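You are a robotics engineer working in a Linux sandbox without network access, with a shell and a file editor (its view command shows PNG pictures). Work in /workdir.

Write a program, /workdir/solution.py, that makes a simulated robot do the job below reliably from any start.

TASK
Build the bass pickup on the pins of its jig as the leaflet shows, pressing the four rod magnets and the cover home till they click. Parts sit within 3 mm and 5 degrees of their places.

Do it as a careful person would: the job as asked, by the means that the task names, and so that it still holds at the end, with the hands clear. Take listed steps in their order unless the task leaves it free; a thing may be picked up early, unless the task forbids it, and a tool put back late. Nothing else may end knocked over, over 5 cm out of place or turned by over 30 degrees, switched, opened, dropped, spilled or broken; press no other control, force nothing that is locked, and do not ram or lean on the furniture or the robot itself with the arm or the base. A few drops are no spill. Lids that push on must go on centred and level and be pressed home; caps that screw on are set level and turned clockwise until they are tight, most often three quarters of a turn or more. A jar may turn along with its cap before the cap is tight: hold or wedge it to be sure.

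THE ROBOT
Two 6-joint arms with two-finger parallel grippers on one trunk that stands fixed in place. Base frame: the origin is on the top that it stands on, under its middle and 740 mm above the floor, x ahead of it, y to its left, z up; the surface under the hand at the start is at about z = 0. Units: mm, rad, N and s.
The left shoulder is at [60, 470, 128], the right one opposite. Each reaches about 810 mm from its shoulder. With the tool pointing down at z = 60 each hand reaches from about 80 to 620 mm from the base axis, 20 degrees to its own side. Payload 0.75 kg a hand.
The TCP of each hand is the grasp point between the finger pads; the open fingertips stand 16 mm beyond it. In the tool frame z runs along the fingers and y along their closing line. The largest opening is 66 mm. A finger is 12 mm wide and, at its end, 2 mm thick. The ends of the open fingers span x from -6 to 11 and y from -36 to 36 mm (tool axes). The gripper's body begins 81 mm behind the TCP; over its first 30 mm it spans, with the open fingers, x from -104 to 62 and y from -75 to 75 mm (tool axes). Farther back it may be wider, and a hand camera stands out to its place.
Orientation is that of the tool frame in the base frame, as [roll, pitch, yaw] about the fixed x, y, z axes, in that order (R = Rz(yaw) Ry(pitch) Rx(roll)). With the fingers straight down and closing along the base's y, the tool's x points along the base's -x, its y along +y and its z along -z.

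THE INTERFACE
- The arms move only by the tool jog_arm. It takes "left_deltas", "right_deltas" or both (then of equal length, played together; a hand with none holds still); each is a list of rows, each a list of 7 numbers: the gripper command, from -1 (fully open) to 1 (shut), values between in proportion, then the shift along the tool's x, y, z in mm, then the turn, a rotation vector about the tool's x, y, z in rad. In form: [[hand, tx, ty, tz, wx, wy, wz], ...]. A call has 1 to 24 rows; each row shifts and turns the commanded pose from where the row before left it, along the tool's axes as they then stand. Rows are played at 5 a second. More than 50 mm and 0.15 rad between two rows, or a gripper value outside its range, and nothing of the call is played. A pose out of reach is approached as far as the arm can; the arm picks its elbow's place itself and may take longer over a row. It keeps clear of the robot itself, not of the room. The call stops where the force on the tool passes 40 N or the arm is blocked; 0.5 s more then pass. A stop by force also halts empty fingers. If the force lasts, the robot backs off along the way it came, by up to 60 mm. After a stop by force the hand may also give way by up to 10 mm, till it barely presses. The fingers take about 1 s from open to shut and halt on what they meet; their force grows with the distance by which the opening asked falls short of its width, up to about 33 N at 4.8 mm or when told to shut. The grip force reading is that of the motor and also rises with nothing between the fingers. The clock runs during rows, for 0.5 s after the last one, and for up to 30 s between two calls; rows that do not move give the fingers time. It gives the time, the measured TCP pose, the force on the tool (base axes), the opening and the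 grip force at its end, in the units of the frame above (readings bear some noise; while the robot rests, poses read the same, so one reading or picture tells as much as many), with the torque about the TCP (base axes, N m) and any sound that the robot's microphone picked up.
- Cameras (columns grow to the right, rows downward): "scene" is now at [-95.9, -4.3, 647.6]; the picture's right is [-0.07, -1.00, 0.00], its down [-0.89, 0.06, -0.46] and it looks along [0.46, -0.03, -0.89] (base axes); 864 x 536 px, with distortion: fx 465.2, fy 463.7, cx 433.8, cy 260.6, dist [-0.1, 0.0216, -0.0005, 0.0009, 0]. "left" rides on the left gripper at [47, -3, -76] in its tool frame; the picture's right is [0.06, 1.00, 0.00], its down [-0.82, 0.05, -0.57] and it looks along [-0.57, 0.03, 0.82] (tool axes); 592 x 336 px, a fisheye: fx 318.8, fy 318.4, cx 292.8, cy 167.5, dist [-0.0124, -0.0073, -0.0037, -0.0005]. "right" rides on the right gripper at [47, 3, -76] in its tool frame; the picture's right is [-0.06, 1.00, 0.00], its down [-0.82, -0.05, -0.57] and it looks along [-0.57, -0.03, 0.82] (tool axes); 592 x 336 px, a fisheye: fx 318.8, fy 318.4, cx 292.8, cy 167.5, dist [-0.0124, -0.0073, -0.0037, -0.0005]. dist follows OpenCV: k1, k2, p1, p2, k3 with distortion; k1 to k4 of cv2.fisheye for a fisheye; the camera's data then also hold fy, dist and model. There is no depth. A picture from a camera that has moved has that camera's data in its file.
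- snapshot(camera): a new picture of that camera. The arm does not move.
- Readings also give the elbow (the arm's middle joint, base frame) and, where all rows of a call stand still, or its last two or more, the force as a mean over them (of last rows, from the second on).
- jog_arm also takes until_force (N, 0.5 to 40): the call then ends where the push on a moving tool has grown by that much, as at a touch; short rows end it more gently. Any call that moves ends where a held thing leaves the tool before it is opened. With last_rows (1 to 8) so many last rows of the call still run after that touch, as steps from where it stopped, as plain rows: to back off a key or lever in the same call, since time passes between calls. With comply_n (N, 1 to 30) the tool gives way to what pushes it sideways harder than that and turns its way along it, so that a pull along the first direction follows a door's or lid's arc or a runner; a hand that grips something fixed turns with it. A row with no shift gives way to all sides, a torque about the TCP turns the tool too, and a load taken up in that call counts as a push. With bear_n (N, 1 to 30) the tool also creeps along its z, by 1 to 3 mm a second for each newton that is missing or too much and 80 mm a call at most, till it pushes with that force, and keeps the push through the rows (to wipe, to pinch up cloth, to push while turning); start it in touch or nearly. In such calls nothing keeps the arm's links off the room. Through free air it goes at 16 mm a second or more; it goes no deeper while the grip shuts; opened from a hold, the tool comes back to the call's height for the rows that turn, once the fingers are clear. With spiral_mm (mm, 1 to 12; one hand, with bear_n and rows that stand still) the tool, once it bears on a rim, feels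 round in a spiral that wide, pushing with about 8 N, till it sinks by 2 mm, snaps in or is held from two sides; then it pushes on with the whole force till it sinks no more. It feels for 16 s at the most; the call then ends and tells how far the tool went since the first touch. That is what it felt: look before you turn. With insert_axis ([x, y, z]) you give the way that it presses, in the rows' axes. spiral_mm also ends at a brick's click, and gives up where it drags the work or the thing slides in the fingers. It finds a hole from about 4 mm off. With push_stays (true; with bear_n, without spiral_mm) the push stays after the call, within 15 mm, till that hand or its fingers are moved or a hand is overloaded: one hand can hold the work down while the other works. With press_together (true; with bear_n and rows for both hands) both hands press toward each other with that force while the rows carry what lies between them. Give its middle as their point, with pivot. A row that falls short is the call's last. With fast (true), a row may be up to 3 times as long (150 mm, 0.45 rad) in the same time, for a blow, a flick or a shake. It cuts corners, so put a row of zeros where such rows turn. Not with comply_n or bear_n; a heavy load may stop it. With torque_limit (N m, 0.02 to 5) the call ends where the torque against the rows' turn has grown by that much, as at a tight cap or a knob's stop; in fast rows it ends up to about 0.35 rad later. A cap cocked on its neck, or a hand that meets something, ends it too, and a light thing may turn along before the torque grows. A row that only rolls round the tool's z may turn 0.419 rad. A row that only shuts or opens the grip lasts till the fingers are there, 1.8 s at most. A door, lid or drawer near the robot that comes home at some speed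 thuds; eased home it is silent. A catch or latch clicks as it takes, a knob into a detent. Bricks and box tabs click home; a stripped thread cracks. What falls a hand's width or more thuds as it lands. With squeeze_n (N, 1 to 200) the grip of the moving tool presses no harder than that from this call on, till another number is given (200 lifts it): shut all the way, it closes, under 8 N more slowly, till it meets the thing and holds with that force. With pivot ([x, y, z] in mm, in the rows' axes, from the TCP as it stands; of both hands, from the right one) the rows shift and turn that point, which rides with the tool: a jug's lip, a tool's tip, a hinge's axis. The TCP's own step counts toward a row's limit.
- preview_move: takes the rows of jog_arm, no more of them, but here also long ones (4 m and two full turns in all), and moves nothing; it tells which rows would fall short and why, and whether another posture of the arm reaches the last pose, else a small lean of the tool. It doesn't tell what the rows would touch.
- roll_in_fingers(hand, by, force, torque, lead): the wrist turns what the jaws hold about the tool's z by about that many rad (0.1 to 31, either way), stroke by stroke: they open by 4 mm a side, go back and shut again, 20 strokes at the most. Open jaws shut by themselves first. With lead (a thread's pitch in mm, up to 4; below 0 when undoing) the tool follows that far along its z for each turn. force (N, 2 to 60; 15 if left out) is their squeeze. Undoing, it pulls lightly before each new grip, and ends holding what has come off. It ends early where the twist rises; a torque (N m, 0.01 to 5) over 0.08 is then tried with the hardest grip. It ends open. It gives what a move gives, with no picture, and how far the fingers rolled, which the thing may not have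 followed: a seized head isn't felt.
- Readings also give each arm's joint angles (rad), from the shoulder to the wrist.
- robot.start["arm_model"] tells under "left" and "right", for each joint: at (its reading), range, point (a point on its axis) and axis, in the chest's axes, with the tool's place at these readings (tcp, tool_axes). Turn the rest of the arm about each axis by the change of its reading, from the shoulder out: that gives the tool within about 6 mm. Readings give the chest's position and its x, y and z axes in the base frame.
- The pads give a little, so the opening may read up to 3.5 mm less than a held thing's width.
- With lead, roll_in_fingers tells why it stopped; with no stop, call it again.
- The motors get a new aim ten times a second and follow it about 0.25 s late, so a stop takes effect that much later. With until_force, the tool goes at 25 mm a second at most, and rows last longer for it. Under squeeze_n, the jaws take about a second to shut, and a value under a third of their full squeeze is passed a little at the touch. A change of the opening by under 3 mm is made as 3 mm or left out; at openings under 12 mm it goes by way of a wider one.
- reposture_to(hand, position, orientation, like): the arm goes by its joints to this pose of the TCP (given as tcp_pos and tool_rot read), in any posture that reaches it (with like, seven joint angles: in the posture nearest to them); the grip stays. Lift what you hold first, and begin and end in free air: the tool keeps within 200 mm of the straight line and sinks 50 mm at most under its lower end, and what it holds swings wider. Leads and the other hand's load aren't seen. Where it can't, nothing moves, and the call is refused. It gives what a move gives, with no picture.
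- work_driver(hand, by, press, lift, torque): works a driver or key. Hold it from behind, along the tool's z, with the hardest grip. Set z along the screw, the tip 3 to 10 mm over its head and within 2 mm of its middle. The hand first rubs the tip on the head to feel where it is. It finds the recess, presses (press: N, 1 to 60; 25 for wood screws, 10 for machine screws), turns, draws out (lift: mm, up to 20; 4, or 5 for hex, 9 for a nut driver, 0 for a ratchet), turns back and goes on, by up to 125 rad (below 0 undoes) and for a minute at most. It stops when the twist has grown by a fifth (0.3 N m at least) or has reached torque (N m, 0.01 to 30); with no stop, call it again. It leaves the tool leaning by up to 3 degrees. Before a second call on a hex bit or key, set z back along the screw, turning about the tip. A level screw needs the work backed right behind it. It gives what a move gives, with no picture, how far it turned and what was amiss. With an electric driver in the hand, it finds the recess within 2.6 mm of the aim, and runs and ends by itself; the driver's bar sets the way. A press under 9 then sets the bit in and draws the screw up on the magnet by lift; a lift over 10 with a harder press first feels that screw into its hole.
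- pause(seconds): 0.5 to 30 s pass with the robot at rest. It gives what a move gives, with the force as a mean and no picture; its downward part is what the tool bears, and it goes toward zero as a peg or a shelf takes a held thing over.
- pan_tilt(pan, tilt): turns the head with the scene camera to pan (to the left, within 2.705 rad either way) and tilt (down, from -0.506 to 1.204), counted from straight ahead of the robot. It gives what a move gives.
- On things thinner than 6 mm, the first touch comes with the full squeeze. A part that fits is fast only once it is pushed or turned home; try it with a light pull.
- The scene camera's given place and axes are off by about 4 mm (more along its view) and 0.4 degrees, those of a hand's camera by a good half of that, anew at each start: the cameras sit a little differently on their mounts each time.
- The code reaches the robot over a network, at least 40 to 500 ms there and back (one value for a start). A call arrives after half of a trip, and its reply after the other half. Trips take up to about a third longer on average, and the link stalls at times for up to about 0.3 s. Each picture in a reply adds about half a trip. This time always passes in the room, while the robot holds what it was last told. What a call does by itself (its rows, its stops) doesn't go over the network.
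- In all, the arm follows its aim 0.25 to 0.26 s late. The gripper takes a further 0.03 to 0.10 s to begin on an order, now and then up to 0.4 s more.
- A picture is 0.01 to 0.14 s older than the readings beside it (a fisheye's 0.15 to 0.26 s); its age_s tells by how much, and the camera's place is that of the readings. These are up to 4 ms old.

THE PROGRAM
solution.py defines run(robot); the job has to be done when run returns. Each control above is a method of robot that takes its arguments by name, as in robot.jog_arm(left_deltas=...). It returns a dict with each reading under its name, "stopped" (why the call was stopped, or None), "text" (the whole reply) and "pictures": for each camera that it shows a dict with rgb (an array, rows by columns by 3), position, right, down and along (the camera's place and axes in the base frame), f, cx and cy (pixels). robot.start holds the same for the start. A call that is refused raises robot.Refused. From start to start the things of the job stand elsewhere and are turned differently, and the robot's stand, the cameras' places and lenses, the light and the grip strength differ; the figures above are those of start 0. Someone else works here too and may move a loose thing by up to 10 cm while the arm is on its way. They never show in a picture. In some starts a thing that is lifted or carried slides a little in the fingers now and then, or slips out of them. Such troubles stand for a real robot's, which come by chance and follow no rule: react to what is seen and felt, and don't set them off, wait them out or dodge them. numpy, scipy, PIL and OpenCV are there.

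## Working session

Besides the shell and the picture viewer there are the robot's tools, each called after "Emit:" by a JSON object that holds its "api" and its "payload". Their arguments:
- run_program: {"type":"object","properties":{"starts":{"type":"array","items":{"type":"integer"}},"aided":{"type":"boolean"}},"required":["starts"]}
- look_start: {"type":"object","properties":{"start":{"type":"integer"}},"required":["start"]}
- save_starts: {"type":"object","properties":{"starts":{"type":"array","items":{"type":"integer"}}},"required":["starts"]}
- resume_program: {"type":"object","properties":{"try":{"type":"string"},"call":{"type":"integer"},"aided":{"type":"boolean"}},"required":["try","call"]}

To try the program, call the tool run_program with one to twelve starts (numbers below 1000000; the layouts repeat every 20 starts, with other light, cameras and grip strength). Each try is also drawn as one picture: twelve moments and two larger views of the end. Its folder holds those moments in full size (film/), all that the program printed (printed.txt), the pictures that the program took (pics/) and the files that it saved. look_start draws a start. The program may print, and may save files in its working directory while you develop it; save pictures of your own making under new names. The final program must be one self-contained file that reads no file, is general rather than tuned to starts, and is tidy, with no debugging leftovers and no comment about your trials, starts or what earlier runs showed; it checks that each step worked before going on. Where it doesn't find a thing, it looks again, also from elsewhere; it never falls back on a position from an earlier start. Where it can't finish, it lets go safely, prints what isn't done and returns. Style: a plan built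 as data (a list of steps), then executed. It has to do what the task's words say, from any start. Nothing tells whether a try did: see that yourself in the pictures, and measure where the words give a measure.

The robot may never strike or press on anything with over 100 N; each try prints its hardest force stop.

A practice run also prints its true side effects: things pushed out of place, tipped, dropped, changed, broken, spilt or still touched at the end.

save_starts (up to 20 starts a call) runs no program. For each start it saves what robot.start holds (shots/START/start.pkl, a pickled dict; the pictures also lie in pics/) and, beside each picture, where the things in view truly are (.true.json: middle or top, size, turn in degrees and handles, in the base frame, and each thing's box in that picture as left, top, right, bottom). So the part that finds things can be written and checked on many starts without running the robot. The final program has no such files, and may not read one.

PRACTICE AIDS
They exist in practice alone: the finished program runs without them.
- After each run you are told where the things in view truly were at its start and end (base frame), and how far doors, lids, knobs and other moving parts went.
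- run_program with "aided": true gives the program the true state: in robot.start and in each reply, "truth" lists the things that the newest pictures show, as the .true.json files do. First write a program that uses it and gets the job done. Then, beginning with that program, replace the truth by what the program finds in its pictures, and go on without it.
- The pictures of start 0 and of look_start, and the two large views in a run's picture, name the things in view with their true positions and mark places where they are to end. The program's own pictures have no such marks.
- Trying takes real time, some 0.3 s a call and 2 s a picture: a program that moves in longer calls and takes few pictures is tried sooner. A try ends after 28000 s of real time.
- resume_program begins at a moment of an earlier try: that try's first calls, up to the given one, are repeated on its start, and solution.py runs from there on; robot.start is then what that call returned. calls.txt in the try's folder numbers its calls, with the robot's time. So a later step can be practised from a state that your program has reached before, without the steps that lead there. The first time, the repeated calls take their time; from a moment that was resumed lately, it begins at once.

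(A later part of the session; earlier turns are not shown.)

```bash
cd /workdir/dev; cat p4_parts.py p5_chart.py p6_survey.py p7_bench.py
```

```text
# ---------------------------------------------------------------- the things on the bench

PITCH = 19.0
HOLES = [(k - 1.5) * PITCH for k in range(4)]
PINS = [-50.0, 50.0]
BAR_TOP, PIN_TOP, RIB_TOP = 30.0, 38.0, 16.0
MAGNET_WIDTH, MAGNET_LENGTH = 9.5, 19.0


class Kind:
    """A flat-topped thing, its origin under its middle and x along its length.

    A paint is a brightness, warmth and greenness against the mat's, then a tolerance for each."""

    def __init__(self, name, size, paints, rounded=True, holes=(), bite=0.0):
        self.name, self.paints, self.holes, self.bite = name, np.array(paints), holes, bite
        self.length, self.width, self.height = size
        self.outline = (oval if rounded else oblong)(self.length, self.width)
        self.yaws = np.arange(0, 180, 7.5) * DEG
        self.lying = np.eye(4)
        self.shape = Shape().block(self.outline, 0, self.height)
        for hole in holes:
            self.shape.rim(hole, self.height, hole=True, wall=2)


def row_of_holes(diameter):
    return [circle(diameter, x) for x in HOLES]


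LONG_PLATE = Kind("long plate", (112, 32, 2), [(-0.2, 0.45, 0, 0.25, 0.18, 0.1)], bite=-4.0,
                  holes=row_of_holes(9.5) + [circle(4.3, x) for x in PINS])
SHORT_PLATE = Kind("short plate", (83, 26, 2), [(0, 1.3, -0.32, 0.3, 0.35, 0.14)], bite=-3.0,
                   holes=row_of_holes(9.9))
COIL = Kind("coil", (82, 24.8, 11), [(0.3, 1.6, 0, 0.5, 0.4, 0.14), (1.0, 0.95, 0.08, 0.3, 0.3, 0.1)], bite=3.0,
            holes=[oval(69, 11.8)])
COVER = Kind("cover", (88.7, 31.8, 15), [(0.9, 0.66, 0.06, 0.25, 0.16, 0.1)], bite=4.0, holes=row_of_holes(10.2))

MAGNET = Kind("magnet", (MAGNET_LENGTH, MAGNET_WIDTH - 1.5, 6), [(0.75, 0.4, 0, 0.4, 0.17, 0.08)], rounded=False)
MAGNET.lying = frame((0, 0, MAGNET_WIDTH / 2), about_y(np.pi / 2))
MAGNET.shape = Shape().rod(MAGNET_WIDTH, 0, 0, 0.8 - MAGNET_LENGTH / 2, MAGNET_LENGTH / 2 - 0.8)
MAGNET.shape.solid(circle(MAGNET_WIDTH), -MAGNET_LENGTH / 2, MAGNET_LENGTH / 2)
for end in (-1, 1):
    MAGNET.shape.rim(circle(MAGNET_WIDTH - 0.6), end * (MAGNET_LENGTH / 2 - 0.3), end)

WOOD = [(0.45, 0.95, 0.06, 0.25, 0.2, 0.1)]
BOARD = Kind("parts board", (150, 150, 8), WOOD, rounded=False)
RACK = Kind("magnet rack", (150, 50, 8), WOOD, rounded=False)
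RACK.shape.block(oblong(140, 26), RACK.height, 13, 0)

LEAFLET = Kind("leaflet", (430, 60, 0), [(0.7, 0.53, 0.01, 0.3, 0.15, 0.08)], rounded=False)
LEAFLET.yaws = np.arange(-135, -44, 3) * DEG
LEAFLET.shape = Shape().add(Shape().rim(oblong(420, 306, 6), 0), frame((0, 46.5, 132.5), about_x(60 * DEG)))
LEAFLET_ROOM = hull([(x, y, z) for x in (-222, 222) for y, z in ((-42, 0), (120, 280), (175, 280), (175, 0))])

JIG = Kind("jig", (169.6, 79.6, 11.9), [(0.3, 0.38, 0, 0.7, 0.12, 0.07)], rounded=False)
JIG.shape.block(oblong(115.4, 19.8), JIG.height, BAR_TOP, 0)
for pin in PINS:
    JIG.shape.rod(3.8, pin, 0, BAR_TOP + 0.5, PIN_TOP - 2).solid(circle(3.8, pin), BAR_TOP, PIN_TOP)
    for side in (-29, 29):
        JIG.shape.rim(circle(8.6, np.sign(pin) * 74, side), JIG.height + 0.3, weight=0.5)


class Chart:
    """A picture laid out on the bench as seen from above, in which things are sought by paint and outline."""

    STEP = 2.0
    TONES = np.array([[1 / 3, 1, -0.5], [1 / 3, 0, 1], [1 / 3, -1, -0.5]])

    def __init__(self, view, camera, bounds):
        self.view, self.camera = view, camera
        self.grid = np.stack(np.meshgrid(*[np.arange(*span, self.STEP) for span in bounds], indexing="ij"), axis=-1)
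        colours, seen = self.colours(0.0)
        blue = seen & (colours[..., 2] > 1.15 * colours[..., 0]) & (colours[..., 2] > colours[..., 1])
        self.mat = np.median(colours[blue] if blue.sum() > 500 else colours.reshape(-1, 3), axis=0)

    def colours(self, height):
        points = apply(inverse(self.camera), np.dstack([self.grid, np.full(self.grid.shape[:2], height)]))
        pixels = self.view.project(points)
        return self.view.colours(pixels, self.view.rgb) + 4, self.view.inside(pixels, 0) & (points[..., 2] > 0)

    def likeness(self, paints, height):
        colours, seen = self.colours(height)
        tones = np.log(colours / self.mat) @ self.TONES
        misfit = np.min([(((tones - paint[:3]) / paint[3:]) ** 2).sum(axis=2) for paint in paints], axis=0)
        return np.float32(seen / (1 + misfit ** 2 / 9))

    def stencil(self, kind, yaw):
        """Weights that sum to one on the thing's face and to minus one round about it."""
        half = int(np.hypot(kind.length, kind.width) / 2 / self.STEP) + 7
        fine = np.zeros((3 * (2 * half + 1),) * 2, np.uint8)
        for (points, _), value in [(kind.outline, 255)] + [(hole, 0) for hole in kind.holes]:
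            corners = (points @ about_z(yaw)[:2, :2].T / self.STEP + half) * 3 + 1
            cv2.fillConvexPoly(fine, cv2.convexHull(np.int32(corners[:, ::-1] * 16)), value, cv2.LINE_8, 4)
        face = cv2.resize(fine, None, fx=1 / 3, fy=1 / 3, interpolation=cv2.INTER_AREA) / 255
        around = (ndimage.distance_transform_edt(face < 0.5) < 4.5) & (face < 0.1)
        return np.float32(face / face.sum() - around / around.sum())

    def candidates(self, kind, base, count):
        """The best scores and poses for a thing that lies on something of the given height."""
        likeness = self.likeness(kind.paints, base + kind.height)
        scores = np.array([cv2.filter2D(likeness, -1, self.stencil(kind, yaw), borderType=cv2.BORDER_REPLICATE)
                           for yaw in kind.yaws])
        best = scores.max(axis=0)
        peaks = np.argwhere((best == ndimage.maximum_filter(best, 9)) & (best > 0.1))
        peaks = sorted(map(tuple, peaks), key=lambda at: -best[at])[:count]
        return [(float(best[at]), flat(*self.grid[at], base, kind.yaws[scores[:, at[0], at[1]].argmax()]) @ kind.lying)
                for at in peaks]

    def find(self, kind, base=0.0, count=4):
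        """The candidates with their edges fitted, as merit and pose, the best first."""
        spread = spread_of([4, 4, 0.3], [0.1, 0.1, 4], self.camera[:3, :3].T)
        found = []
        for score, pose in self.candidates(kind, base, count):
            prior = inverse(self.camera) @ pose
            if kind is MAGNET:
                found.append((score, pose))
            else:
                fit = self.view.locate(kind.shape, prior, spread, tries=1)
                found.append((np.sqrt(score) * fit.match, self.camera @ fit.pose))
        return sorted(found, key=lambda entry: -entry[0])


# ---------------------------------------------------------------- where the hands truly are

HANDS = ("left", "right")
JITTER = spread_of(0.3, 0.12)


def in_axes(rotation):
    """Takes nudges from the outer axes to the given ones."""
    return np.kron(np.eye(2), rotation.T)


class Survey:
    """The errors of both arms' joints and camera mounts and the jig's place, fitted to all sightings of the jig."""

    ARM_SPREAD = np.r_[np.array([1, 1, 1.2, 2, 2, 2]) * DEG, 2.2, 2.2, 4.0, np.full(3, 0.3 * DEG)]
    JIG_SPREAD = np.r_[8, 8, 0.3, 0.05 * DEG, 0.05 * DEG, 1.5 * DEG]

    def __init__(self, chains, mounts):
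        self.chains, self.mounts = chains, mounts
        self.stiffness = np.diag(np.r_[self.ARM_SPREAD, self.ARM_SPREAD, self.JIG_SPREAD] ** -2.0)
        self.spread = np.linalg.inv(self.stiffness)
        self.errors = np.zeros(30)
        self.sightings = []
        self.first_jig = np.eye(4)

    @property
    def jig(self):
        return nudged(self.first_jig, self.errors[24:])

    def joint_errors(self, hand):
        return self.errors[12 * HANDS.index(hand):][:6]

    def mount(self, hand):
        error = self.errors[12 * HANDS.index(hand) + 6:][:6]
        return self.mounts[hand] @ nudged(np.eye(4), error)

    def camera(self, hand, q):
        return self.chains[hand].pose(q + self.joint_errors(hand)) @ self.mount(hand)

    def expect(self, hand, q, pose=None):
        """The pose of a thing, or else of the jig, in the camera's axes, and how it changes with the errors."""
        camera = self.camera(hand, q)
        rates = np.zeros((6, 30))
        if pose is None:
            pose, rates[:, 24:] = self.jig, np.eye(6)
        lever = np.eye(6)
        lever[:3, 3:] = -cross_matrix(pose[:3, 3] - camera[:3, 3])
        first = 12 * HANDS.index(hand)
        rates[:, first:first + 6] = -self.chains[hand].jacobian(q + self.joint_errors(hand), pose[:3, 3])
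        rates[:, first + 6:first + 12] = -lever @ in_axes(camera[:3, :3]).T
        return inverse(camera) @ pose, in_axes(camera[:3, :3]) @ rates

    def doubt(self, rates):
        return rates @ self.spread @ rates.T + JITTER

    def add(self, hand, q, fit, prior, spread):
        """Takes in a sighting of the jig that was fitted with the given prior."""
        pull = np.linalg.solve(spread, offset(fit.pose, prior))
        soften = np.linalg.inv(np.eye(6) + fit.information @ JITTER)
        self.sightings.append((hand, q, fit.pose, soften @ fit.information, soften @ pull))
        for _ in range(3):
            information, drive = self.stiffness.copy(), -self.stiffness @ self.errors
            for hand, q, pose, weight, pull in self.sightings:
                expected, rates = self.expect(hand, q)
                information += rates.T @ weight @ rates
                drive += rates.T @ (weight @ offset(pose, expected) + pull)
            self.spread = np.linalg.inv(information)
            self.errors = self.errors + self.spread @ drive


# ---------------------------------------------------------------- the bench and the room on it

FINGERTIP = 16.0
TIP_CORNERS = (-1.6, 8.3)
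WIDEST = 66.0


def finger_section(back, opening, side):
    """The corners of a finger so many mm behind its tip, in the tool's axes."""
    return np.array([[x, side * (opening / 2 + y), FINGERTIP - back]
                     for x in (TIP_CORNERS[0] - 0.35 * back, TIP_CORNERS[1] + 0.19 * back)
                     for y in (0, 2 + 0.46 * back)])


def finger_solids(opening):
    """What the fingers hide from the hand's camera, in the tool's axes."""
    blades = [np.vstack([finger_section(back, opening, side) for back in (0, 60)]) for side in (-1, 1)]
    roots = [[(x, side * (opening / 2 + y), z) for x in (-25, 22) for y in (6, 45) for z in (-16, -60)]
             for side in (-1, 1)]
    return [hull(points) for points in blades + roots]


@lru_cache(maxsize=None)
def hand_balls(opening):
    """Balls that cover the hand, as rows of place and radius in the tool's axes."""
    rows = []
    for back in (0, 3, 6, 10, 15, 21, 28, 37, 48, 62, 78):
        for side in (-1, 1):
            corners = finger_section(back, opening, side)
            points = np.r_[corners, (corners[:2] + corners[2:]) / 2]
            rows += [(*point, 1.5 + 0.1 * back) for point in points]
    rows += [(x, y, z, 10) for x in (-45, -10, 25, 55) for y in np.linspace(-75, 75, 7) for z in (-81, -111)]
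    rows += [(x, y, z, 10) for y in (-22, 0, 22)
             for x, z in ((45, -72), (62, -78), (66, -100), (-65, -86), (-85, -90), (-104, -94), (-115, -118))]
    rows += [(0, 0, z, 55) for z in (-140, -170, -200)] + [(-70, 0, -135, 45)]
    return np.array(rows)


class Obstacles:
    """Convex solids, gathered to tell the room that balls have among them."""

    def __init__(self, solids):
        self.planes = np.float32(np.vstack(solids))
        self.starts = np.cumsum([0] + [len(planes) for planes in solids[:-1]])

    def gaps(self, points):
        heights = self.planes[:, :3] @ np.float32(points).T + self.planes[:, 3:]
        return np.maximum.reduceat(heights, self.starts).min(axis=0)

    def room(self, balls):
        return float((self.gaps(balls[:, :3]) - balls[:, 3]).min())


class Thing:
    """A thing with its pose and the covariance of that."""

    def __init__(self, kind, pose, spread=None):
        self.kind, self.pose = kind, pose
        self.spread = spread_of([6, 6, 1], [1, 1, 10 if kind is MAGNET else 3]) if spread is None else spread

    def solids(self):
        return moved_solids([LEAFLET_ROOM] if self.kind is LEAFLET else self.kind.shape.solids, self.pose)


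class Bench:
    """What lies about, and what is built on the jig so far."""

    def __init__(self, survey):
        self.survey = survey
        self.things = []
        self.built = []
        fixed = Shape().solid(circle(56), 0, 700).solid(circle(125), 0, 45)
        for chain in survey.chains.values():
            fixed.solid(circle(215, *chain.shoulder[:2]), 0, 25).solid(circle(135, *chain.shoulder[:2]), 0, 170)
        self.robot_solids = fixed.solids

    def all(self, kind):
        return [thing for thing in self.things if thing.kind is kind]

    def work(self):
        """The jig with what is built on it."""
        shape = Shape().add(JIG.shape, np.eye(4))
        for thing in self.built:
            shape.add(thing.kind.shape, thing.pose)
        return shape

    def solids(self, without=None):
        loose = [planes for thing in self.things if thing is not without for planes in thing.solids()]
        return loose + moved_solids(self.work().solids, self.survey.jig)

    def obstacles(self, without=None):
        mat = np.array([[0, 0, 1, 4.0]])
        return Obstacles(self.solids(without) + self.robot_solids + [mat])
```

```bash
cd /workdir/dev; cat p8_arm.py p9_eyes.py p10_grasp.py
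```

```text
# ---------------------------------------------------------------- the arms

DRAWS = np.random.default_rng(0).normal(size=(200, 1, 6))
DRAWS = (DRAWS * [[1], [-1]]).reshape(-1, 6)


class Trouble(Exception):
    """A step did not go as planned."""


def tool_reading(reply, hand):
    roll, pitch, yaw = reply[hand + "_tool_rot"]
    return frame(reply[hand + "_tcp_pos"], about_z(yaw) @ about_y(pitch) @ about_x(roll))


class Arm:
    """One arm. Goals are true poses; the command and the readings are in the motors' own reckoning."""

    PARKED = np.array([0.0, -0.55, 1.9, 0.0, 1.6, 0.0])
    ROW_SHIFT, ROW_TURN, ROWS = 35.0, 0.13, 24
    PLAY = np.array([3, 14, 9, 3, 4.5, 3.5]) / 1000
    CREEP = 0.07

    def __init__(self, robot, hand, bench):
        self.robot, self.hand, self.bench, self.survey = robot, hand, bench, bench.survey
        self.chain = self.survey.chains[hand]
        self.reply = robot.start
        self.read = self.command = tool_reading(robot.start, hand)
        self.asked = WIDEST
        self.load = None
        self.parked = False

    @property
    def errors(self):
        return self.survey.joint_errors(self.hand)

    @property
    def pose(self):
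        return self.chain.pose(self.chain.joints(self.read) + self.errors)

    @property
    def opening(self):
        return self.reply[self.hand + "_opening"]

    @property
    def force(self):
        return np.array(self.reply.get(self.hand + "_mean force", self.reply[self.hand + "_ft_force"]))

    def angles(self, pose):
        """The motors' angles for a true pose, or None if it is out of reach."""
        q = self.chain.joints(pose)
        return None if q is None or self.chain.slack(q - self.errors) < 0 else q - self.errors

    def as_read(self, pose):
        q = self.angles(pose)
        if q is None:
            raise Trouble(f"the {self.hand} hand cannot reach its goal")
        return self.chain.pose(q)

    def balls(self, q, opening, load=None):
        """Balls that cover the hand, its load and the forearm at the motors' angles."""
        pose, _, points = self.chain.links(q + self.errors)
        rows = hand_balls(round(opening))
        if load:
            rows = np.r_[rows, np.insert(apply(load.pose, load.kind.shape.edges[::3, :3]), 3, 1.0, axis=1)]
        forearm = points[2] + np.outer(np.linspace(0.3, 1, 5), points[4] - points[2])
        return np.r_[np.c_[apply(pose, rows[:, :3]), rows[:, 3]], np.insert(forearm, 3, 50.0, axis=1)]

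    def rows(self, poses):
        grip = float(np.clip(1 - 2 * self.asked / WIDEST, -1, 1))
        steps = [inverse(before) @ pose for before, pose in zip([self.command] + poses, poses)]
        return [[grip, *step[:3, 3].tolist(), *turn_vector(step[:3, :3]).tolist()] for step in steps]

    def trailing(self, poses):
        """Where the joints come to rest after the commands, each trailing its own by up to its play."""
        q = self.chain.joints(self.read)
        for pose in poses:
            aim = self.chain.joints(pose)
            q = np.clip(q, aim - self.PLAY, aim + self.PLAY)
        return q + self.CREEP * (aim - q)

    def note(self, reply):
        self.reply, self.read = reply, tool_reading(reply, self.hand)

    def reckon(self, expected):
        """Mends the estimate of the command by how the joints went."""
        q, aim = self.chain.joints(self.read), self.chain.joints(self.command)
        lead = aim - expected
        full = (1 - self.CREEP) * self.PLAY
        lead = np.where(np.abs(lead) > 0.99 * full, lead,
                        np.where(np.abs(q - expected) > 0.0035, np.sign(q - expected) * full, aim - q))
        self.command = self.chain.pose(q + np.clip(lead, -full, full))

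    def play(self, poses, free=True, **options):
        """Commands the poses in turn; tells why the arm stopped short, if it did."""
        self.parked = False
        for first in range(0, len(poses), self.ROWS):
            part = poses[first:first + self.ROWS]
            expected = self.trailing(part)
            self.note(self.robot.jog_arm(**{self.hand + "_deltas": self.rows(part)}, **options))
            self.command = part[-1]
            reason = self.reply["stopped"] or next((key for key in self.reply if "out of reach" in key), None)
            if reason:
                self.command = self.read
                return reason
            if free:
                self.reckon(expected)
        return None

    def leading(self, goal, poses=()):
        """The command that takes the joints to a pose as read, after the given commands."""
        q, before = self.chain.joints(goal), self.trailing([self.command, *poses])
        return self.chain.pose(q + self.PLAY * np.clip((q - before) / 0.003, -1, 1) * (1 - self.CREEP))

    def best_shift(self, wanted, weights):
        """The shift of the command that best brings about a small step of the tool, given the joints' play."""
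        q = self.chain.joints(self.read)
        rates = self.chain.jacobian(q, self.read[:3, 3])
        joint_rates = np.linalg.inv(rates)[:, :3]
        shifts = np.linalg.inv(joint_rates[:3])
        leads = self.chain.joints(self.command) - q
        leads = np.clip(leads + DRAWS[:8] * 0.25 * self.PLAY, -self.PLAY, self.PLAY)
        best = joint_rates[:3] @ wanted[:3]
        for scatter in (0.015, 0.006, 0.002, 0.0007):
            trials = np.r_[best + scatter * DRAWS[:, :3] * [0.4, 1, 1], [best]]
            lead = leads + (trials @ (joint_rates @ shifts).T)[:, None]
            moves = lead - (1 - self.CREEP) * np.clip(lead, -self.PLAY, self.PLAY)
            cost = (((moves @ rates.T - wanted) @ weights.T) ** 2).sum(axis=2).mean(axis=1)
            best = trials[(cost + ((trials * 15) ** 2).sum(axis=1)).argmin()]
        return shifts @ best

    def line(self, end, pace=1.0, start=None):
        """Poses from the start, or else the command, straight to the end."""
        start = self.command if start is None else start
        step = offset(end, start)
        count = int(max(norm(step[:3]) / self.ROW_SHIFT, norm(step[3:]) / self.ROW_TURN) / pace) + 1
        return [nudged(start, step * (i + 1) / count) for i in range(count)]

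    def sweep(self, waypoints):
        """Joint angles along straight legs through the waypoints, one for each row."""
        path = []
        for start, end in zip(waypoints, waypoints[1:]):
            poses = [self.chain.pose(q) for q in np.linspace(start, end, 9)]
            steps = np.array([offset(after, before) for before, after in zip(poses, poses[1:])])
            count = 8 * max(np.linalg.norm(steps[:, :3], axis=1).max() / self.ROW_SHIFT,
                            np.linalg.norm(steps[:, 3:], axis=1).max() / self.ROW_TURN)
            path += list(np.linspace(start, end, int(count) + 2)[1:])
        return path

    def allows(self, poses):
        """Whether the robot itself would go through the poses."""
        some = poses[::-1][::-(-len(poses) // self.ROWS)][::-1]
        reply = self.robot.preview_move(**{self.hand + "_deltas": self.rows(some)})
        return not any("fall short" in key for key in reply)

    def routes(self, start, end):
        """Waypoints between two postures, the shorter ways first."""
        def raised(q, by):
            return q + [0, -by, 0, 0, by, 0] if q[4] + by < 2 else q + [0, -by, 0, 0, 0, 0]
        yield [start, end]
        for by in (0.08, 0.2, 0.4):
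            yield [start, raised(start, by), raised(end, by), end]
        for waist, shoulder, elbow in ((0.6, 0.0, 1.6), (0.5, -0.4, 1.8), (0.3, -0.6, 2.0)):
            for by in (0.1, 0.35):
                turns = [np.array([waist, shoulder, elbow, 0, 1.5, q[5]]) for q in (start, end)]
                yield [start, raised(start, by), *turns, raised(end, by), end]

    def way_to(self, end, onward=(), margin=14.0):
        """Poses through free air to the motors' angles, from which the onward poses are allowed; or None."""
        start = self.chain.joints(self.command)
        obstacles = self.bench.obstacles()
        opening = self.load.kind.width if self.load else max(self.opening, self.asked)
        ends = [obstacles.room(self.balls(q, opening, self.load)) for q in (start, end)]
        refusals = 0
        for waypoints in self.routes(start, end):
            path = self.sweep(waypoints)
            near = np.linalg.norm(np.array(path)[:, None] - [start, end], axis=2)
            needs = np.minimum((ends + 25 * near - 2).min(axis=1), margin)
            if refusals < 4 and all(self.chain.slack(q) > -0.05
                                    and obstacles.room(self.balls(q, opening, self.load)) > need
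                                    for q, need in zip(path, needs)):
                poses = [self.chain.pose(q) for q in path]
                if self.allows(poses + list(onward)):
                    return poses
                refusals += 1
        return None

    def follow(self, poses):
        reason = self.play(poses + poses[-1:]) if poses else "there is no free way"
        if reason:
            raise Trouble(f"the {self.hand} arm did not arrive: {reason}")

    def travel(self, pose):
        self.follow(self.way_to(self.chain.joints(self.as_read(pose))))
        self.go(pose)

    def park(self):
        if not self.parked:
            self.follow(self.way_to(self.PARKED))
            self.parked = True

    def grip(self, opening, rest=5, **options):
        self.asked = opening
        self.play([self.command] * rest, **options)

    def nudge(self, step, pace=1.0):
        self.follow(self.line(nudged(self.command, step), pace))

    def go(self, goal, pace=1.0):
        """Straight to a pose nearby, to within a few millimetres."""
        goal = self.as_read(goal)
        poses = self.line(goal, pace)[:-1]
        self.follow(poses + self.line(self.leading(goal, poses), pace, poses[-1] if poses else None))

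    def steer(self, goal, way=-UP, shift=0.5, depth=0.8, rounds=12):
        """Closes in on the goal along the way by pure shifts; tells whether it got there."""
        goal = self.as_read(goal)
        weights = np.diag([1, 1, 1, 15, 15, 15.0])
        weights[:3, :3] -= 0.55 * np.outer(way, way)
        for _ in range(rounds):
            error = offset(goal, self.read)
            along = error[:3] @ way
            aside = norm(error[:3] - along * way)
            if aside < shift and -2 * depth < along < depth:
                return True
            error[:3] -= way * min(max(along, 0), max(0.4 * along - 0.6, 0) + max(aside - shift, 0))
            self.follow(self.line(shifted(self.command, self.best_shift(error, weights))))
        return False

    def look(self):
        """A picture from the hand, and the motors' angles at that time."""
        view = View(self.robot.snapshot(camera=self.hand)["pictures"][self.hand])
        return view, self.chain.joints(view.pose @ inverse(self.survey.mounts[self.hand]))

    def blockers(self):
        """What the fingers and their load hide, in the camera's axes."""
        solids = finger_solids(self.opening) + (self.load.solids() if self.load else [])
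        return moved_solids(solids, inverse(self.survey.mount(self.hand)))

    def touch(self, goal, step=1.5, beyond=6.0):
        """Sinks straight over the goal till something holds the tool up; tells whether anything did."""
        goal, lag = self.as_read(goal), 0.0
        for _ in range(30):
            error, before = offset(goal, self.read), self.read[2, 3]
            if error[2] > beyond:
                break
            error[2:] = -step, 0, 0, 0
            shift = self.best_shift(error, np.diag([1, 1, 0.7, 15, 15, 15]))
            self.follow([shifted(self.command, shift)])
            lag = lag + 1 if before - self.read[2, 3] < 0.25 * step else 0
            if lag == 2:
                return True
        return False


# ---------------------------------------------------------------- looking

class Eyes:
    """Keeps the bench's record in step with what the cameras show."""

    BOUNDS = [(0, 680), (-520, 520)]

    def __init__(self, robot, bench):
        self.robot, self.bench, self.survey = robot, bench, bench.survey
        self.scene_shift = np.zeros(3)

    def scene_chart(self, pan=0.0, tilt=1.05):
        self.robot.pan_tilt(pan=pan, tilt=tilt)
        self.robot.pause(seconds=0.5)
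        view = View(self.robot.snapshot(camera="scene")["pictures"]["scene"])
        return Chart(view, shifted(view.pose, self.scene_shift), self.BOUNDS)

    def sight_jig(self, arm, view, q):
        prior, rates = self.survey.expect(arm.hand, q)
        spread = self.survey.doubt(rates)
        fit = view.locate(self.bench.work(), prior, spread, arm.blockers())
        if fit.match > 0.5:
            self.survey.add(arm.hand, q, fit, prior, spread)
        return fit

    def sight(self, arm, thing, view, q):
        """Mends a loose thing's pose by a picture from the hand; tells whether the thing is there."""
        camera = self.survey.camera(arm.hand, q)
        axes = in_axes(camera[:3, :3])
        spread = axes @ (thing.spread + JITTER) @ axes.T
        others = moved_solids(self.bench.solids(thing), inverse(camera))
        fit = view.locate(thing.kind.shape, inverse(camera) @ thing.pose, spread, arm.blockers() + others)
        if fit.match < 0.5:
            return False
        thing.pose = camera @ fit.pose
        thing.spread = axes.T @ np.linalg.inv(np.linalg.inv(spread) + fit.information) @ axes + JITTER
        return True

    def sight_load(self, arm, view):
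        """Mends the pose of what the hand holds; tells whether it was seen."""
        load, mount = arm.load, self.survey.mount(arm.hand)
        axes = in_axes(mount[:3, :3])
        spread = axes @ load.spread @ axes.T
        fingers = moved_solids(finger_solids(max(arm.opening, load.kind.width) + 2), inverse(mount))
        fit = view.locate(load.kind.shape, inverse(mount) @ load.pose, spread, fingers)
        if fit.match < 0.5:
            return False
        load.pose = mount @ fit.pose
        return True


# ---------------------------------------------------------------- grasps

def heading_of(thing):
    axis = thing.pose[:3, 2 if thing.kind is MAGNET else 0]
    return np.arctan2(axis[1], axis[0])


class Grasp:
    """A way to take a thing across its width: the tool's heading and lean, and how far from the middle."""

    def __init__(self, arm, heading, lean, along):
        self.arm, self.heading, self.lean, self.along = arm, heading, lean, along

    def tool(self, thing):
        heading = self.heading + wrap(heading_of(thing) - self.heading, np.pi)
        rotation = tool_axes(heading, self.lean)
        corners = np.array([[x, 0, FINGERTIP] for x in TIP_CORNERS]) @ rotation.T
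        share = 0.5 + 0.5 * np.clip(self.lean / (25 * DEG), -1, 1)
        tip = share * corners[0] + (1 - share) * corners[1]
        place = thing.pose[:3, 3] + self.along * about_z(heading)[:, 0] - tip
        foot = thing.pose[2, 3] - thing.kind.lying[2, 3]
        place[2] = max(foot + thing.kind.bite, min(foot, 0.0)) - corners[:, 2].min()
        return frame(place, rotation)


def backed_off(tool, distance):
    return shifted(tool, distance * unit(0.4 * UP - tool[:3, 2]))


def upright_hold(kind, hold):
    """A held thing's pose in the tool's axes, turned so that its top is up and its x toward the heading."""
    top = hold[:3, 2] * np.sign(hold[:3, 2] @ [0.7, 0, -0.7])
    ahead = unit(np.cross([0, 1, 0], top)) if kind is MAGNET else hold[:3, 0] * -np.sign(hold[0, 0])
    return frame(hold[:3, 3], np.array([ahead, np.cross(top, ahead), top]).T)


def strain(arm, poses, opening, obstacles):
    """What it costs the arm to take the poses; infinite where it cannot."""
    cost = 0.0
    for pose in poses:
        q = arm.angles(pose)
        if q is None or arm.chain.slack(q) < 0.08:
            return np.inf
        room = obstacles.room(arm.balls(q, opening))
        if room < 0:
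            return np.inf
        cost = max(cost, 0.08 / arm.chain.slack(q) + max(0, 1 - room / 2) + (max(0, q[2] - 2.4) + abs(q[3]) / 4))
    return cost
```

```bash
cd /workdir/dev; cat devtail.py e_common.py e_mag.py e_plate.py e_stiff.py; cat trk.py trq.py tru.py mont.py zoom.py
```

```text
import pickle, time as _time, os
np.set_printoptions(precision=2, suppress=True, linewidth=200)
LOG = []
import builtins, traceback
OUT = open('out.txt', 'w', buffering=1)
def print(*a, **k): builtins.print(*a, file=OUT, **k)
TAG = ['']
class Recorder:
    def __init__(s, robot): s._r = robot; s.start = robot.start; s.Refused = robot.Refused; s.n = 0; s.truth = None; s.keys = set(robot.start) | {'stopped', 'taken', 'stops so far', 'left_mean force', 'right_mean force'} | {h + " joints allow a turn about the tool's z of" for h in HANDS}
    def __getattr__(s, name):
        def call(**kw):
            r = getattr(s._r, name)(**kw); s.n += 1
            if r.get('truth'): s.truth = r['truth']
            LOG.append(dict(n=s.n, name=name, tag=TAG[0], kw=kw, r={k: v for k, v in r.items() if k != 'pictures'}, pics=r.get('pictures') if KEEP else None))
            heard = {k: v for k, v in r.items() if k not in s.keys} if name != 'preview_move' else None
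            if heard or r.get('stopped'): print('   #%d' % s.n, name, str(r.get('stopped'))[:110], heard)
            return r
        return call
KEEP = True
_locate = View.locate
_count = [0]
def locate(s, shape, prior, spread, blockers=(), tries=3):
    fit = _locate(s, shape, prior, spread, blockers, tries)
    if s.fisheye:
        if not hasattr(s, 'im'):
            _count[0] += 1; s.k = 0; s.file = 'o%03d_%s.jpg' % (_count[0], TAG[0].replace(' ', '_'))
            s.im = cv2.resize(s.rgb[:, 96:496, ::-1].astype(np.uint8), None, fx=2, fy=2, interpolation=cv2.INTER_CUBIC)
        c = [(0, 255, 0), (255, 0, 255), (0, 255, 255), (255, 255, 0)][s.k % 4]
        for p in s.contour(shape, fit.pose, blockers)[1]:
            cv2.circle(s.im, tuple(int(x) for x in ((p - [96, 0] + 0.5) * 2 - 0.5) * 16), 12, c, -1, cv2.LINE_AA, 4)
        cv2.putText(s.im, '%s m%.2f s%.0f' % (s.file[:4], fit.match, fit.support), (4, 18 + 20 * s.k), 0, 0.6, c, 2, cv2.LINE_AA); s.k += 1
        os.makedirs('o', exist_ok=True); cv2.imwrite('o/' + s.file, s.im, [1, 92])
    return fit
View.locate = locate
def dg(step): return step * [1, 1, 1, 1 / DEG, 1 / DEG, 1 / DEG]
_run = run
def run(robot):
    robot = Recorder(robot)
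    try: _run(robot)
    except Exception as e: print(traceback.format_exc()); builtins.print('EXC', repr(e))
    finally: pickle.dump(dict(start=robot.start, log=LOG), open('log.pkl', 'wb'))


def setup(robot, hands=HANDS):
    st = robot.start
    chains = {h: Chain(st['arm_model'][h], np.array(st['chest position'])) for h in HANDS}
    mounts = {h: inverse(tool_reading(st, h)) @ View(st['pictures'][h]).pose for h in HANDS}
    survey = Survey(chains, mounts); survey.first_jig = flat(300, 0, 0, np.pi / 2)
    bench = Bench(survey); eyes = Eyes(robot, bench)
    arms = {h: Arm(robot, h, bench) for h in HANDS}
    for a in arms.values(): a.park()
    chart = eyes.scene_chart()
    survey.first_jig = chart.find(JIG)[0][1]
    survey.first_jig = flat(*survey.first_jig[:2, 3], 0, yaw_of(survey.first_jig))
    for k, b in ((LEAFLET, 0), (BOARD, 0), (RACK, 0), (LONG_PLATE, 16), (SHORT_PLATE, 16), (COIL, 0), (COVER, 0)):
        bench.things.append(Thing(k, chart.find(k, b)[0][1]))
    for sc, p in chart.find(MAGNET, 0, 4): bench.things.append(Thing(MAGNET, p))
    TAG[0] = 'cal'
    for h in hands:
        arm = arms[h]; obstacles = bench.obstacles()
        for n in range(4):
            cands = []
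            for heading in np.arange(0, 360, 30) * DEG:
                for lean in np.array([-35, -15, 0, 20, 42]) * DEG:
                    R = tool_axes(heading, lean)
                    for d in (70, 90, 110):
                        pose = frame(survey.jig[:3, 3] + 25 * UP - R @ [-15 + d * 0.4 * min(lean, 0) * -0.0, 0, 16 + d], R)
                        q = arm.angles(pose)
                        if q is not None and arm.chain.slack(q) > 0.1 and obstacles.room(arm.balls(q, 66)) > (24 if n else 32):
                            gain = np.linalg.slogdet(survey.doubt(survey.expect(h, q)[1]))[1] if n else -abs(lean)
                            gain -= 0.15 * np.abs(q - arm.chain.joints(arm.command)).max()
                            cands.append((gain, pose, heading, lean, d))
                            break
            for best in sorted(cands, key=lambda c: -c[0]):
                way = arm.way_to(arm.angles(best[1]))
                if way: break
            arm.follow(way); arm.play([arm.command])
            fit = eyes.sight_jig(arm, *arm.look())
            print(h, 'cal %.0f %.0f %d match %.2f' % (best[2] / DEG, best[3] / DEG, best[4], fit.match))
        print(survey.errors[12 * HANDS.index(h):][:12] * np.r_[np.ones(6) / DEG, 1, 1, 1, np.ones(3) / DEG], survey.jig[:3, 3])
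        arm.park()
    eyes.scene_shift[:2] = (survey.jig - survey.first_jig)[:2, 3]
    for t in bench.things: t.pose = shifted(t.pose, eyes.scene_shift)
    return survey, bench, eyes, arms

def fetch(robot, bench, eyes, arms, thing, seat, leans, alongs, directions=(0, np.pi)):
    kind = thing.kind; obstacles = bench.obstacles(thing); opts = []; opening = kind.width + 14
    for arm in arms:
        for heading in heading_of(thing) + np.array([0, np.pi]):
            for lean in np.array(leans) * DEG:
                for along in alongs:
                    g = Grasp(arm, heading, lean, along); pick = g.tool(thing)
                    c = strain(arm, [pick, backed_off(pick, 45)], opening, obstacles)
                    if c < np.inf:
                        hold = upright_hold(kind, inverse(pick) @ thing.pose)
                        for d in directions:
                            place = bench.survey.jig @ seat @ flat(0, 0, 0, d) @ inverse(hold)
                            c2 = strain(arm, [shifted(place, 8 * UP), shifted(place, 45 * UP)], kind.width + 6, Obstacles(bench.obstacles(thing) and [p for t in bench.things if t is not thing for p in t.solids()] + bench.robot_solids))
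                            if c2 < np.inf: opts.append((c + c2 + abs(lean - leans[0] * DEG) + abs(along - alongs[0]) / 30, g, d))
    if not opts: print('no plan', kind.name); return None
    cost, g, d = min(opts, key=lambda o: o[0]); arm = g.arm
    print(kind.name, arm.hand, 'heading %.0f lean %.0f along %.0f dir %.0f cost %.2f' % (g.heading / DEG, g.lean / DEG, g.along, d / DEG, cost))
    TAG[0] = 'pick'
    arm.asked = 66
    arm.travel(backed_off(g.tool(thing), 50))
    ok = eyes.sight(arm, thing, *arm.look()); print(' sight', ok, thing.pose[:3, 3])
    arm.asked = opening
    way = unit(g.tool(thing)[:3, 3] - backed_off(g.tool(thing), 1)[:3, 3])
    arm.go(backed_off(g.tool(thing), 20))
    ok = eyes.sight(arm, thing, *arm.look()); print(' sight', ok, thing.pose[:3, 3])
    n0 = robot.n; r = arm.steer(g.tool(thing), way, 0.6, 0.5, 6)
    print(' at grasp', r, robot.n - n0, dg(offset(arm.pose, g.tool(thing))), arm.force)
    eyes.sight(arm, thing, *arm.look())
    arm.grip(0, 8, squeeze_n=SQUEEZE)
    print(' opening', arm.opening, arm.reply[arm.hand + '_grip_force'])
    bench.things.remove(thing)
    arm.load = Thing(kind, inverse(arm.pose) @ thing.pose, spread_of(1.5, 3)); arm.load.pose[1, 3] = 0
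    h0 = arm.load.pose
    arm.go(shifted(arm.pose, 50 * UP), 0.5)
    TAG[0] = 'held'
    ok = eyes.sight_load(arm, arm.look()[0]); print(' load', ok, arm.load.pose[:3, 3], dg(offset(arm.load.pose, h0)), arm.opening)
    return arm, d
SQUEEZE = 20

def place_goal(bench, arm, seat, d, lift):
    return shifted(bench.survey.jig @ seat @ flat(0, 0, 0, d) @ inverse(upright_hold(arm.load.kind, arm.load.pose)), lift * UP)

def relook(eyes, arm, seat, d):
    view, q = arm.look(); h0 = arm.load.pose
    ok = eyes.sight_load(arm, view); fit = eyes.sight_jig(arm, view, q)
    rel = inverse(seat @ flat(0, 0, 0, d)) @ inverse(fit.pose) @ inverse(eyes.survey.mount(arm.hand)) @ upright_hold(arm.load.kind, arm.load.pose)
    rel2 = inverse(seat @ flat(0, 0, 0, d)) @ inverse(eyes.survey.jig) @ arm.pose @ upright_hold(arm.load.kind, arm.load.pose)
    print('  look', ok, 'jig %.2f/%.0f' % (fit.match, fit.support), 'rel', dg(offset(rel, np.eye(4))), 'kin', dg(offset(rel2, np.eye(4))), 'slid', dg(offset(arm.load.pose, h0))[[0, 2, 4]])
    return rel

def bare(robot):
    st = robot.start
    chains = {h: Chain(st['arm_model'][h], np.array(st['chest position'])) for h in HANDS}
    mounts = {h: inverse(tool_reading(st, h)) @ View(st['pictures'][h]).pose for h in HANDS}
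    survey = Survey(chains, mounts); survey.first_jig = flat(300, 0, 0, np.pi / 2)
    bench = Bench(survey)
    arms = {h: Arm(robot, h, bench) for h in HANDS}
    for a in arms.values(): a.park()
    return arms

def seat_plate(robot, bench, eyes, arm, kind=LONG_PLATE, z=BAR_TOP, touch=10):
    seat = flat(0, 0, z, 0)
    arm, d = fetch(robot, bench, eyes, arm, bench.all(kind)[0], seat, [0, 10, -10, 20, -20, 30, -30], [0])
    TAG[0] = 'seat'
    goal = lambda lift: place_goal(bench, arm, seat, d, lift)
    arm.travel(goal(touch + 30)); relook(eyes, arm, seat, d)
    arm.go(goal(touch + 12)); relook(eyes, arm, seat, d)
    n0 = robot.n; r = arm.steer(goal(touch + 2), shift=0.35); print(' steer', r, robot.n - n0); relook(eyes, arm, seat, d)
    for i in range(8):
        e = offset(arm.as_read(goal(0)), arm.read)
        arm.play([shifted(arm.command, arm.best_shift(np.r_[e[:2], -2.5, 0, 0, 0], np.diag([1, 1, 0.5, 15, 15, 15])))] * 2, free=e[2] < -3)
        print('  ', i, dg(offset(arm.pose, goal(0))), arm.force)
        if e[2] > -0.8: break
    relook(eyes, arm, seat, d)
    arm.grip(kind.width + 10, 6); arm.load = None; arm.go(shifted(arm.pose, 50 * UP))
    TAG[0] = 'check'
    t = Thing(kind, bench.survey.jig @ seat, spread_of(2, 2)); view, q = arm.look(); eyes.sight_jig(arm, view, q)
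    print(' placed', eyes.sight(arm, t, view, q), dg(offset(inverse(bench.survey.jig) @ t.pose, seat)))
    bench.built.append(Thing(kind, seat))
    return arm
def run(robot):
    survey, bench, eyes, arms = setup(robot)
    seat_plate(robot, bench, eyes, [arms['left']]).park()
    holes = sorted(HOLES, key=lambda x: -apply(survey.jig, [x, 0, 0])[1])
    d = 0 if survey.jig[1, 0] < 0 else np.pi
    for k, m in enumerate(list(bench.all(MAGNET))):
        seat = flat(holes[0], 0, BAR_TOP + MAGNET_LENGTH / 2, 0)
        got = fetch(robot, bench, eyes, [arms['right']], m, seat, [-40, -45, -35, -50], [-4], [d])
        if not got: continue
        holes.pop(0); arm = got[0]
        TAG[0] = 'seat'
        goal = lambda lift: place_goal(bench, arm, seat, d, lift)
        arm.travel(goal(40)); relook(eyes, arm, seat, d)
        arm.go(goal(14)); relook(eyes, arm, seat, d)
        n0 = robot.n; r = arm.steer(goal(4), shift=0.35); print(' steer', r, robot.n - n0); relook(eyes, arm, seat, d)
        arm.grip(0, 3, squeeze_n=200)
        if k % 2 == 0:
            for i in range(12):
                e = offset(arm.as_read(goal(0)), arm.read)
                if i < 3: arm.play([shifted(arm.command, arm.best_shift(np.r_[e[:2], -1.5, 0, 0, 0], np.diag([1, 1, 0.5, 15, 15, 15])))] * 3, free=False)
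                else: arm.play([shifted(arm.command, -3 * UP)] * 3, free=False)
                print('  ', i, dg(offset(arm.pose, goal(0))), arm.force)
                if any(k not in robot.keys for k in arm.reply): print(arm.reply['text'][:300])
        else:
            arm.play([arm.command] * 3, free=False, bear_n=20, spiral_mm=3, insert_axis=(arm.read[:3, :3].T @ -UP).tolist())
            print('  spiral', dg(offset(arm.pose, goal(0))), arm.force, {k: v for k, v in arm.reply.items() if k not in robot.keys})
            arm.command = arm.read
        relook(eyes, arm, seat, d)
        arm.grip(22, 6, free=False); arm.load = None; arm.go(backed_off(arm.pose, 45))
        TAG[0] = 'check'
        t = Thing(MAGNET, survey.jig @ seat, spread_of(2, 4)); view, q = arm.look(); eyes.sight_jig(arm, view, q)
        print(' placed', eyes.sight(arm, t, view, q), dg(offset(inverse(survey.jig) @ t.pose, seat)))
        bench.built.append(Thing(MAGNET, seat))
    arms['right'].park()
def run(robot):
    survey, bench, eyes, arms = setup(robot, ['left'])
    seat = flat(0, 0, BAR_TOP, 0)
    arm, d = fetch(robot, bench, eyes, [arms['left']], bench.all(LONG_PLATE)[0], seat, [0, 10, -10, 20, -20, 30, -30], [0])
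    TAG[0] = 'seat'
    arm.travel(place_goal(bench, arm, seat, d, 40)); relook(eyes, arm, seat, d)
    n0 = robot.n; r = arm.steer(place_goal(bench, arm, seat, d, 18), shift=1, angle=0.4, depth=2); print(r, robot.n - n0); relook(eyes, arm, seat, d)
    n0 = robot.n; r = arm.steer(place_goal(bench, arm, seat, d, 10), shift=0.3, angle=0.35, rounds=20); print(r, robot.n - n0); relook(eyes, arm, seat, d)
    for i in range(16):
        e = offset(arm.as_read(place_goal(bench, arm, seat, d, 0)), arm.read)
        arm.nudge(np.r_[e[:2] * (e[2] < -7), -1.2, 0, 0, 0])
        print(i, dg(offset(arm.pose, place_goal(bench, arm, seat, d, 0))), arm.force)
        if i % 4 == 3: relook(eyes, arm, seat, d)
    arm.grip(44, 6); arm.load = None; arm.nudge(np.r_[0, 0, 60, 0, 0, 0])
    TAG[0] = 'check'
    t = Thing(LONG_PLATE, survey.jig @ seat, spread_of(2, 2)); view, q = arm.look(); eyes.sight_jig(arm, view, q)
    print(eyes.sight(arm, t, view, q), dg(offset(inverse(survey.jig) @ t.pose, seat)))
    print(arm.reply['text'])
    print(robot.preview_move(left_deltas=[[0, 0, 0, 1, 0, 0, 0]])['text'])
    print(robot.reposture_to(hand='left', position=arm.reply['left_tcp_pos'], orientation=arm.reply['left_tool_rot'])['text'][:200])
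def run(robot):
    arms = bare(robot); rng = np.random.default_rng(1)
    for hand, x, y, heading, lean in (('right', 400, -100, 90, 0), ('right', 420, -60, 270, 45), ('right', 300, -120, 200, 0), ('left', 220, 30, 270, 0)):
        arm = arms[hand]
        for a in arms.values():
            if a is not arm: a.park()
        T = frame([x, y, 16], tool_axes(heading * DEG, lean * DEG))
        arm.asked = 0
        TAG[0] = 'travel'; arm.travel(shifted(T, 70 * UP)); arm.go(shifted(T, 20 * UP))
        TAG[0] = 'touch'; print(arm.touch(T, 2, 30), arm.read[:3, 3], arm.force); T0 = arm.read; C0 = arm.command
        TAG[0] = 'press'
        for z in (5, 10, 15, 20, 25):
            arm.play([shifted(C0, -z * UP)] * 3, free=False); print('  ', z, dg(offset(arm.read, T0)), arm.force)
        for k in range(14):
            arm.play([shifted(C0, rng.uniform([-8, -8, -30], [8, 8, -12]))] * 3, free=False)
        TAG[0] = 'lift'; arm.play([C0]); arm.go(shifted(T0, 30 * UP)); arm.go(shifted(T0, 10 * UP))
        TAG[0] = 'touch'; print(arm.touch(T0, 2, 30), arm.read[:3, 3], arm.force); T0 = arm.read
        TAG[0] = 'bear'
        for f in (10, 20):
            arm.play([arm.command] * 8, free=False, bear_n=f, insert_axis=(arm.read[:3, :3].T @ -UP).tolist()); print('   bear', f, dg(offset(arm.read, T0)), arm.force, arm.reply['time'])
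            arm.note(robot.pause(seconds=1)); print('     after', dg(offset(arm.read, T0)), arm.force)
        TAG[0] = 'lift'; arm.go(shifted(T0, 60 * UP)); arm.go(shifted(T0, 60 * UP))
# trk.py run hand first last : command vs. read per call
exec(open('dv.py').read())
D=pickle.load(open(sorted(glob.glob('/workdir/runs/'+sys.argv[1]))[-1]+'/log.pkl','rb'));L=D['log'];st=D['start'];h=sys.argv[2]
a,b=int(sys.argv[3]),int(sys.argv[4])
ch=Chain(st['arm_model'][h],np.array(st['chest position']))
cmd=rpose(st,h);ref=None
def dg(s): return s*[1,1,1,1/DEG,1/DEG,1/DEG]
f=lambda v,p=1:' '.join('%6.*f'%(p,x) for x in v)
for e in L:
    r=e['r']
    if e['name']=='jog_arm' and h+'_deltas' in e['kw']:
        for w in e['kw'][h+'_deltas']: cmd=cmd@frame(w[1:4],turn(w[4:7]))
    if e['name']=='reposture_to' and e['kw']['hand']==h or r.get('stopped') and h+'_tcp_pos' in r: cmd=rpose(r,h)
    if a<=e['n']<=b and h+'_tcp_pos' in r:
        rd=rpose(r,h)
        if ref is None: ref=rd
        print(e['n'],e['tag'][:5],'rd',f(dg(offset(rd,ref))),'| c-r',f(dg(offset(cmd,rd))),'| F',f(r.get(h+'_mean force',r[h+'_ft_force']),0),'o%.1f'%r[h+'_opening'],{k:v for k,v in e['kw'].items() if 'deltas' not in k} or '',r.get('stopped') or '',r.get('sound',''))
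# trq.py run hand first last : joint command minus read, and torque per call
exec(open('dv.py').read())
D=pickle.load(open(sorted(glob.glob('/workdir/runs/'+sys.argv[1]))[-1]+'/log.pkl','rb'));L=D['log'];st=D['start'];h=sys.argv[2]
a,b=int(sys.argv[3]),int(sys.argv[4])
ch=Chain(st['arm_model'][h],np.array(st['chest position']))
cmd=rpose(st,h);ref=None
f=lambda v,p=1:' '.join('%5.*f'%(p,x) for x in v)
for e in L:
    r=e['r']
    if e['name']=='jog_arm' and h+'_deltas' in e['kw']:
        for w in e['kw'][h+'_deltas']: cmd=cmd@frame(w[1:4],turn(w[4:7]))
    if a<=e['n']<=b and h+'_tcp_pos' in r:
        rd=rpose(r,h);q=ch.joints(rd)
        if ref is None: ref=q;cmd=rd;print(q)
        qc=ch.joints(cmd)
        J=ch.jacobian(q,rd[:3,3]);F=np.array(r.get(h+'_mean force',r[h+'_ft_force']));tau=J.T@np.r_[F/1000,0,0,0]
        print(e['n'],'q',f((q-ref)[:5]*1000,0),'| c-q',f((qc-q)[:5]*1000,0),'| t',f(tau[:5]),'| F',f(F),'| T',f(r[h+'_wrist_torque'],2))
import pickle,sys,glob
L=pickle.load(open(sorted(glob.glob('/workdir/runs/'+sys.argv[1]))[-1]+'/log.pkl','rb'))['log']
a,b=int(sys.argv[3]),int(sys.argv[4]);last=None
for e in L:
    if a<=e['n']<=b and e['r'].get('truth'):
        s=[(t['centre'],t['yaw'],t['tilt'],t['foot_top_z']) for t in e['r']['truth'] if sys.argv[2] in t['name'] and t['centre'][2]>8]
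        if s!=last: print(e['n'],e['name'],s)
        last=s
import sys,glob,cv2,numpy as np
from plot import grid
# mont.py rundir first last [cols] [scale] [crop rows]
fs=sorted(glob.glob(sorted(glob.glob('/workdir/runs/'+sys.argv[1]))[-1]+'/o/*.jpg'))
sel=[]
for p in sys.argv[2].split(','):
    a=p.split('-');sel+=list(range(int(a[0]),int(a[-1])+1))
cols=int(sys.argv[3]) if len(sys.argv)>3 else 3;sc=float(sys.argv[4]) if len(sys.argv)>4 else 0.65;rows=int(sys.argv[5]) if len(sys.argv)>5 else 672
grid([cv2.resize(cv2.imread(f)[:rows],None,fx=sc,fy=sc,interpolation=cv2.INTER_AREA) for f in fs if int(f.split('/')[-1][1:4]) in sel],cols,'/workdir/v/a.png')
import sys,glob,cv2,numpy as np,pickle
from plot import grid
# zoom.py run calls x0 y0 x1 y1 scale cols [gamma]: raw crops of the snapshots
L=pickle.load(open(sorted(glob.glob('/workdir/runs/'+sys.argv[1]))[-1]+'/log.pkl','rb'))['log']
ns=[int(x) for x in sys.argv[2].split(',')];x0,y0,x1,y1=map(int,sys.argv[3:7]);sc=float(sys.argv[7]);g=float(sys.argv[9]) if len(sys.argv)>9 else 1
ims=[]
for e in L:
    if e['n'] in ns:
        im=np.asarray(list(e['pics'].values())[0]['rgb'])[y0:y1,x0:x1,::-1]
        im=cv2.resize((255*(im/255)**g).astype(np.uint8),None,fx=sc,fy=sc,interpolation=cv2.INTER_CUBIC);cv2.putText(im,str(e['n']),(4,16),0,0.6,(0,255,0),2);ims.append(im)
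grid(ims,int(sys.argv[8]),'/workdir/v/a.png')
```

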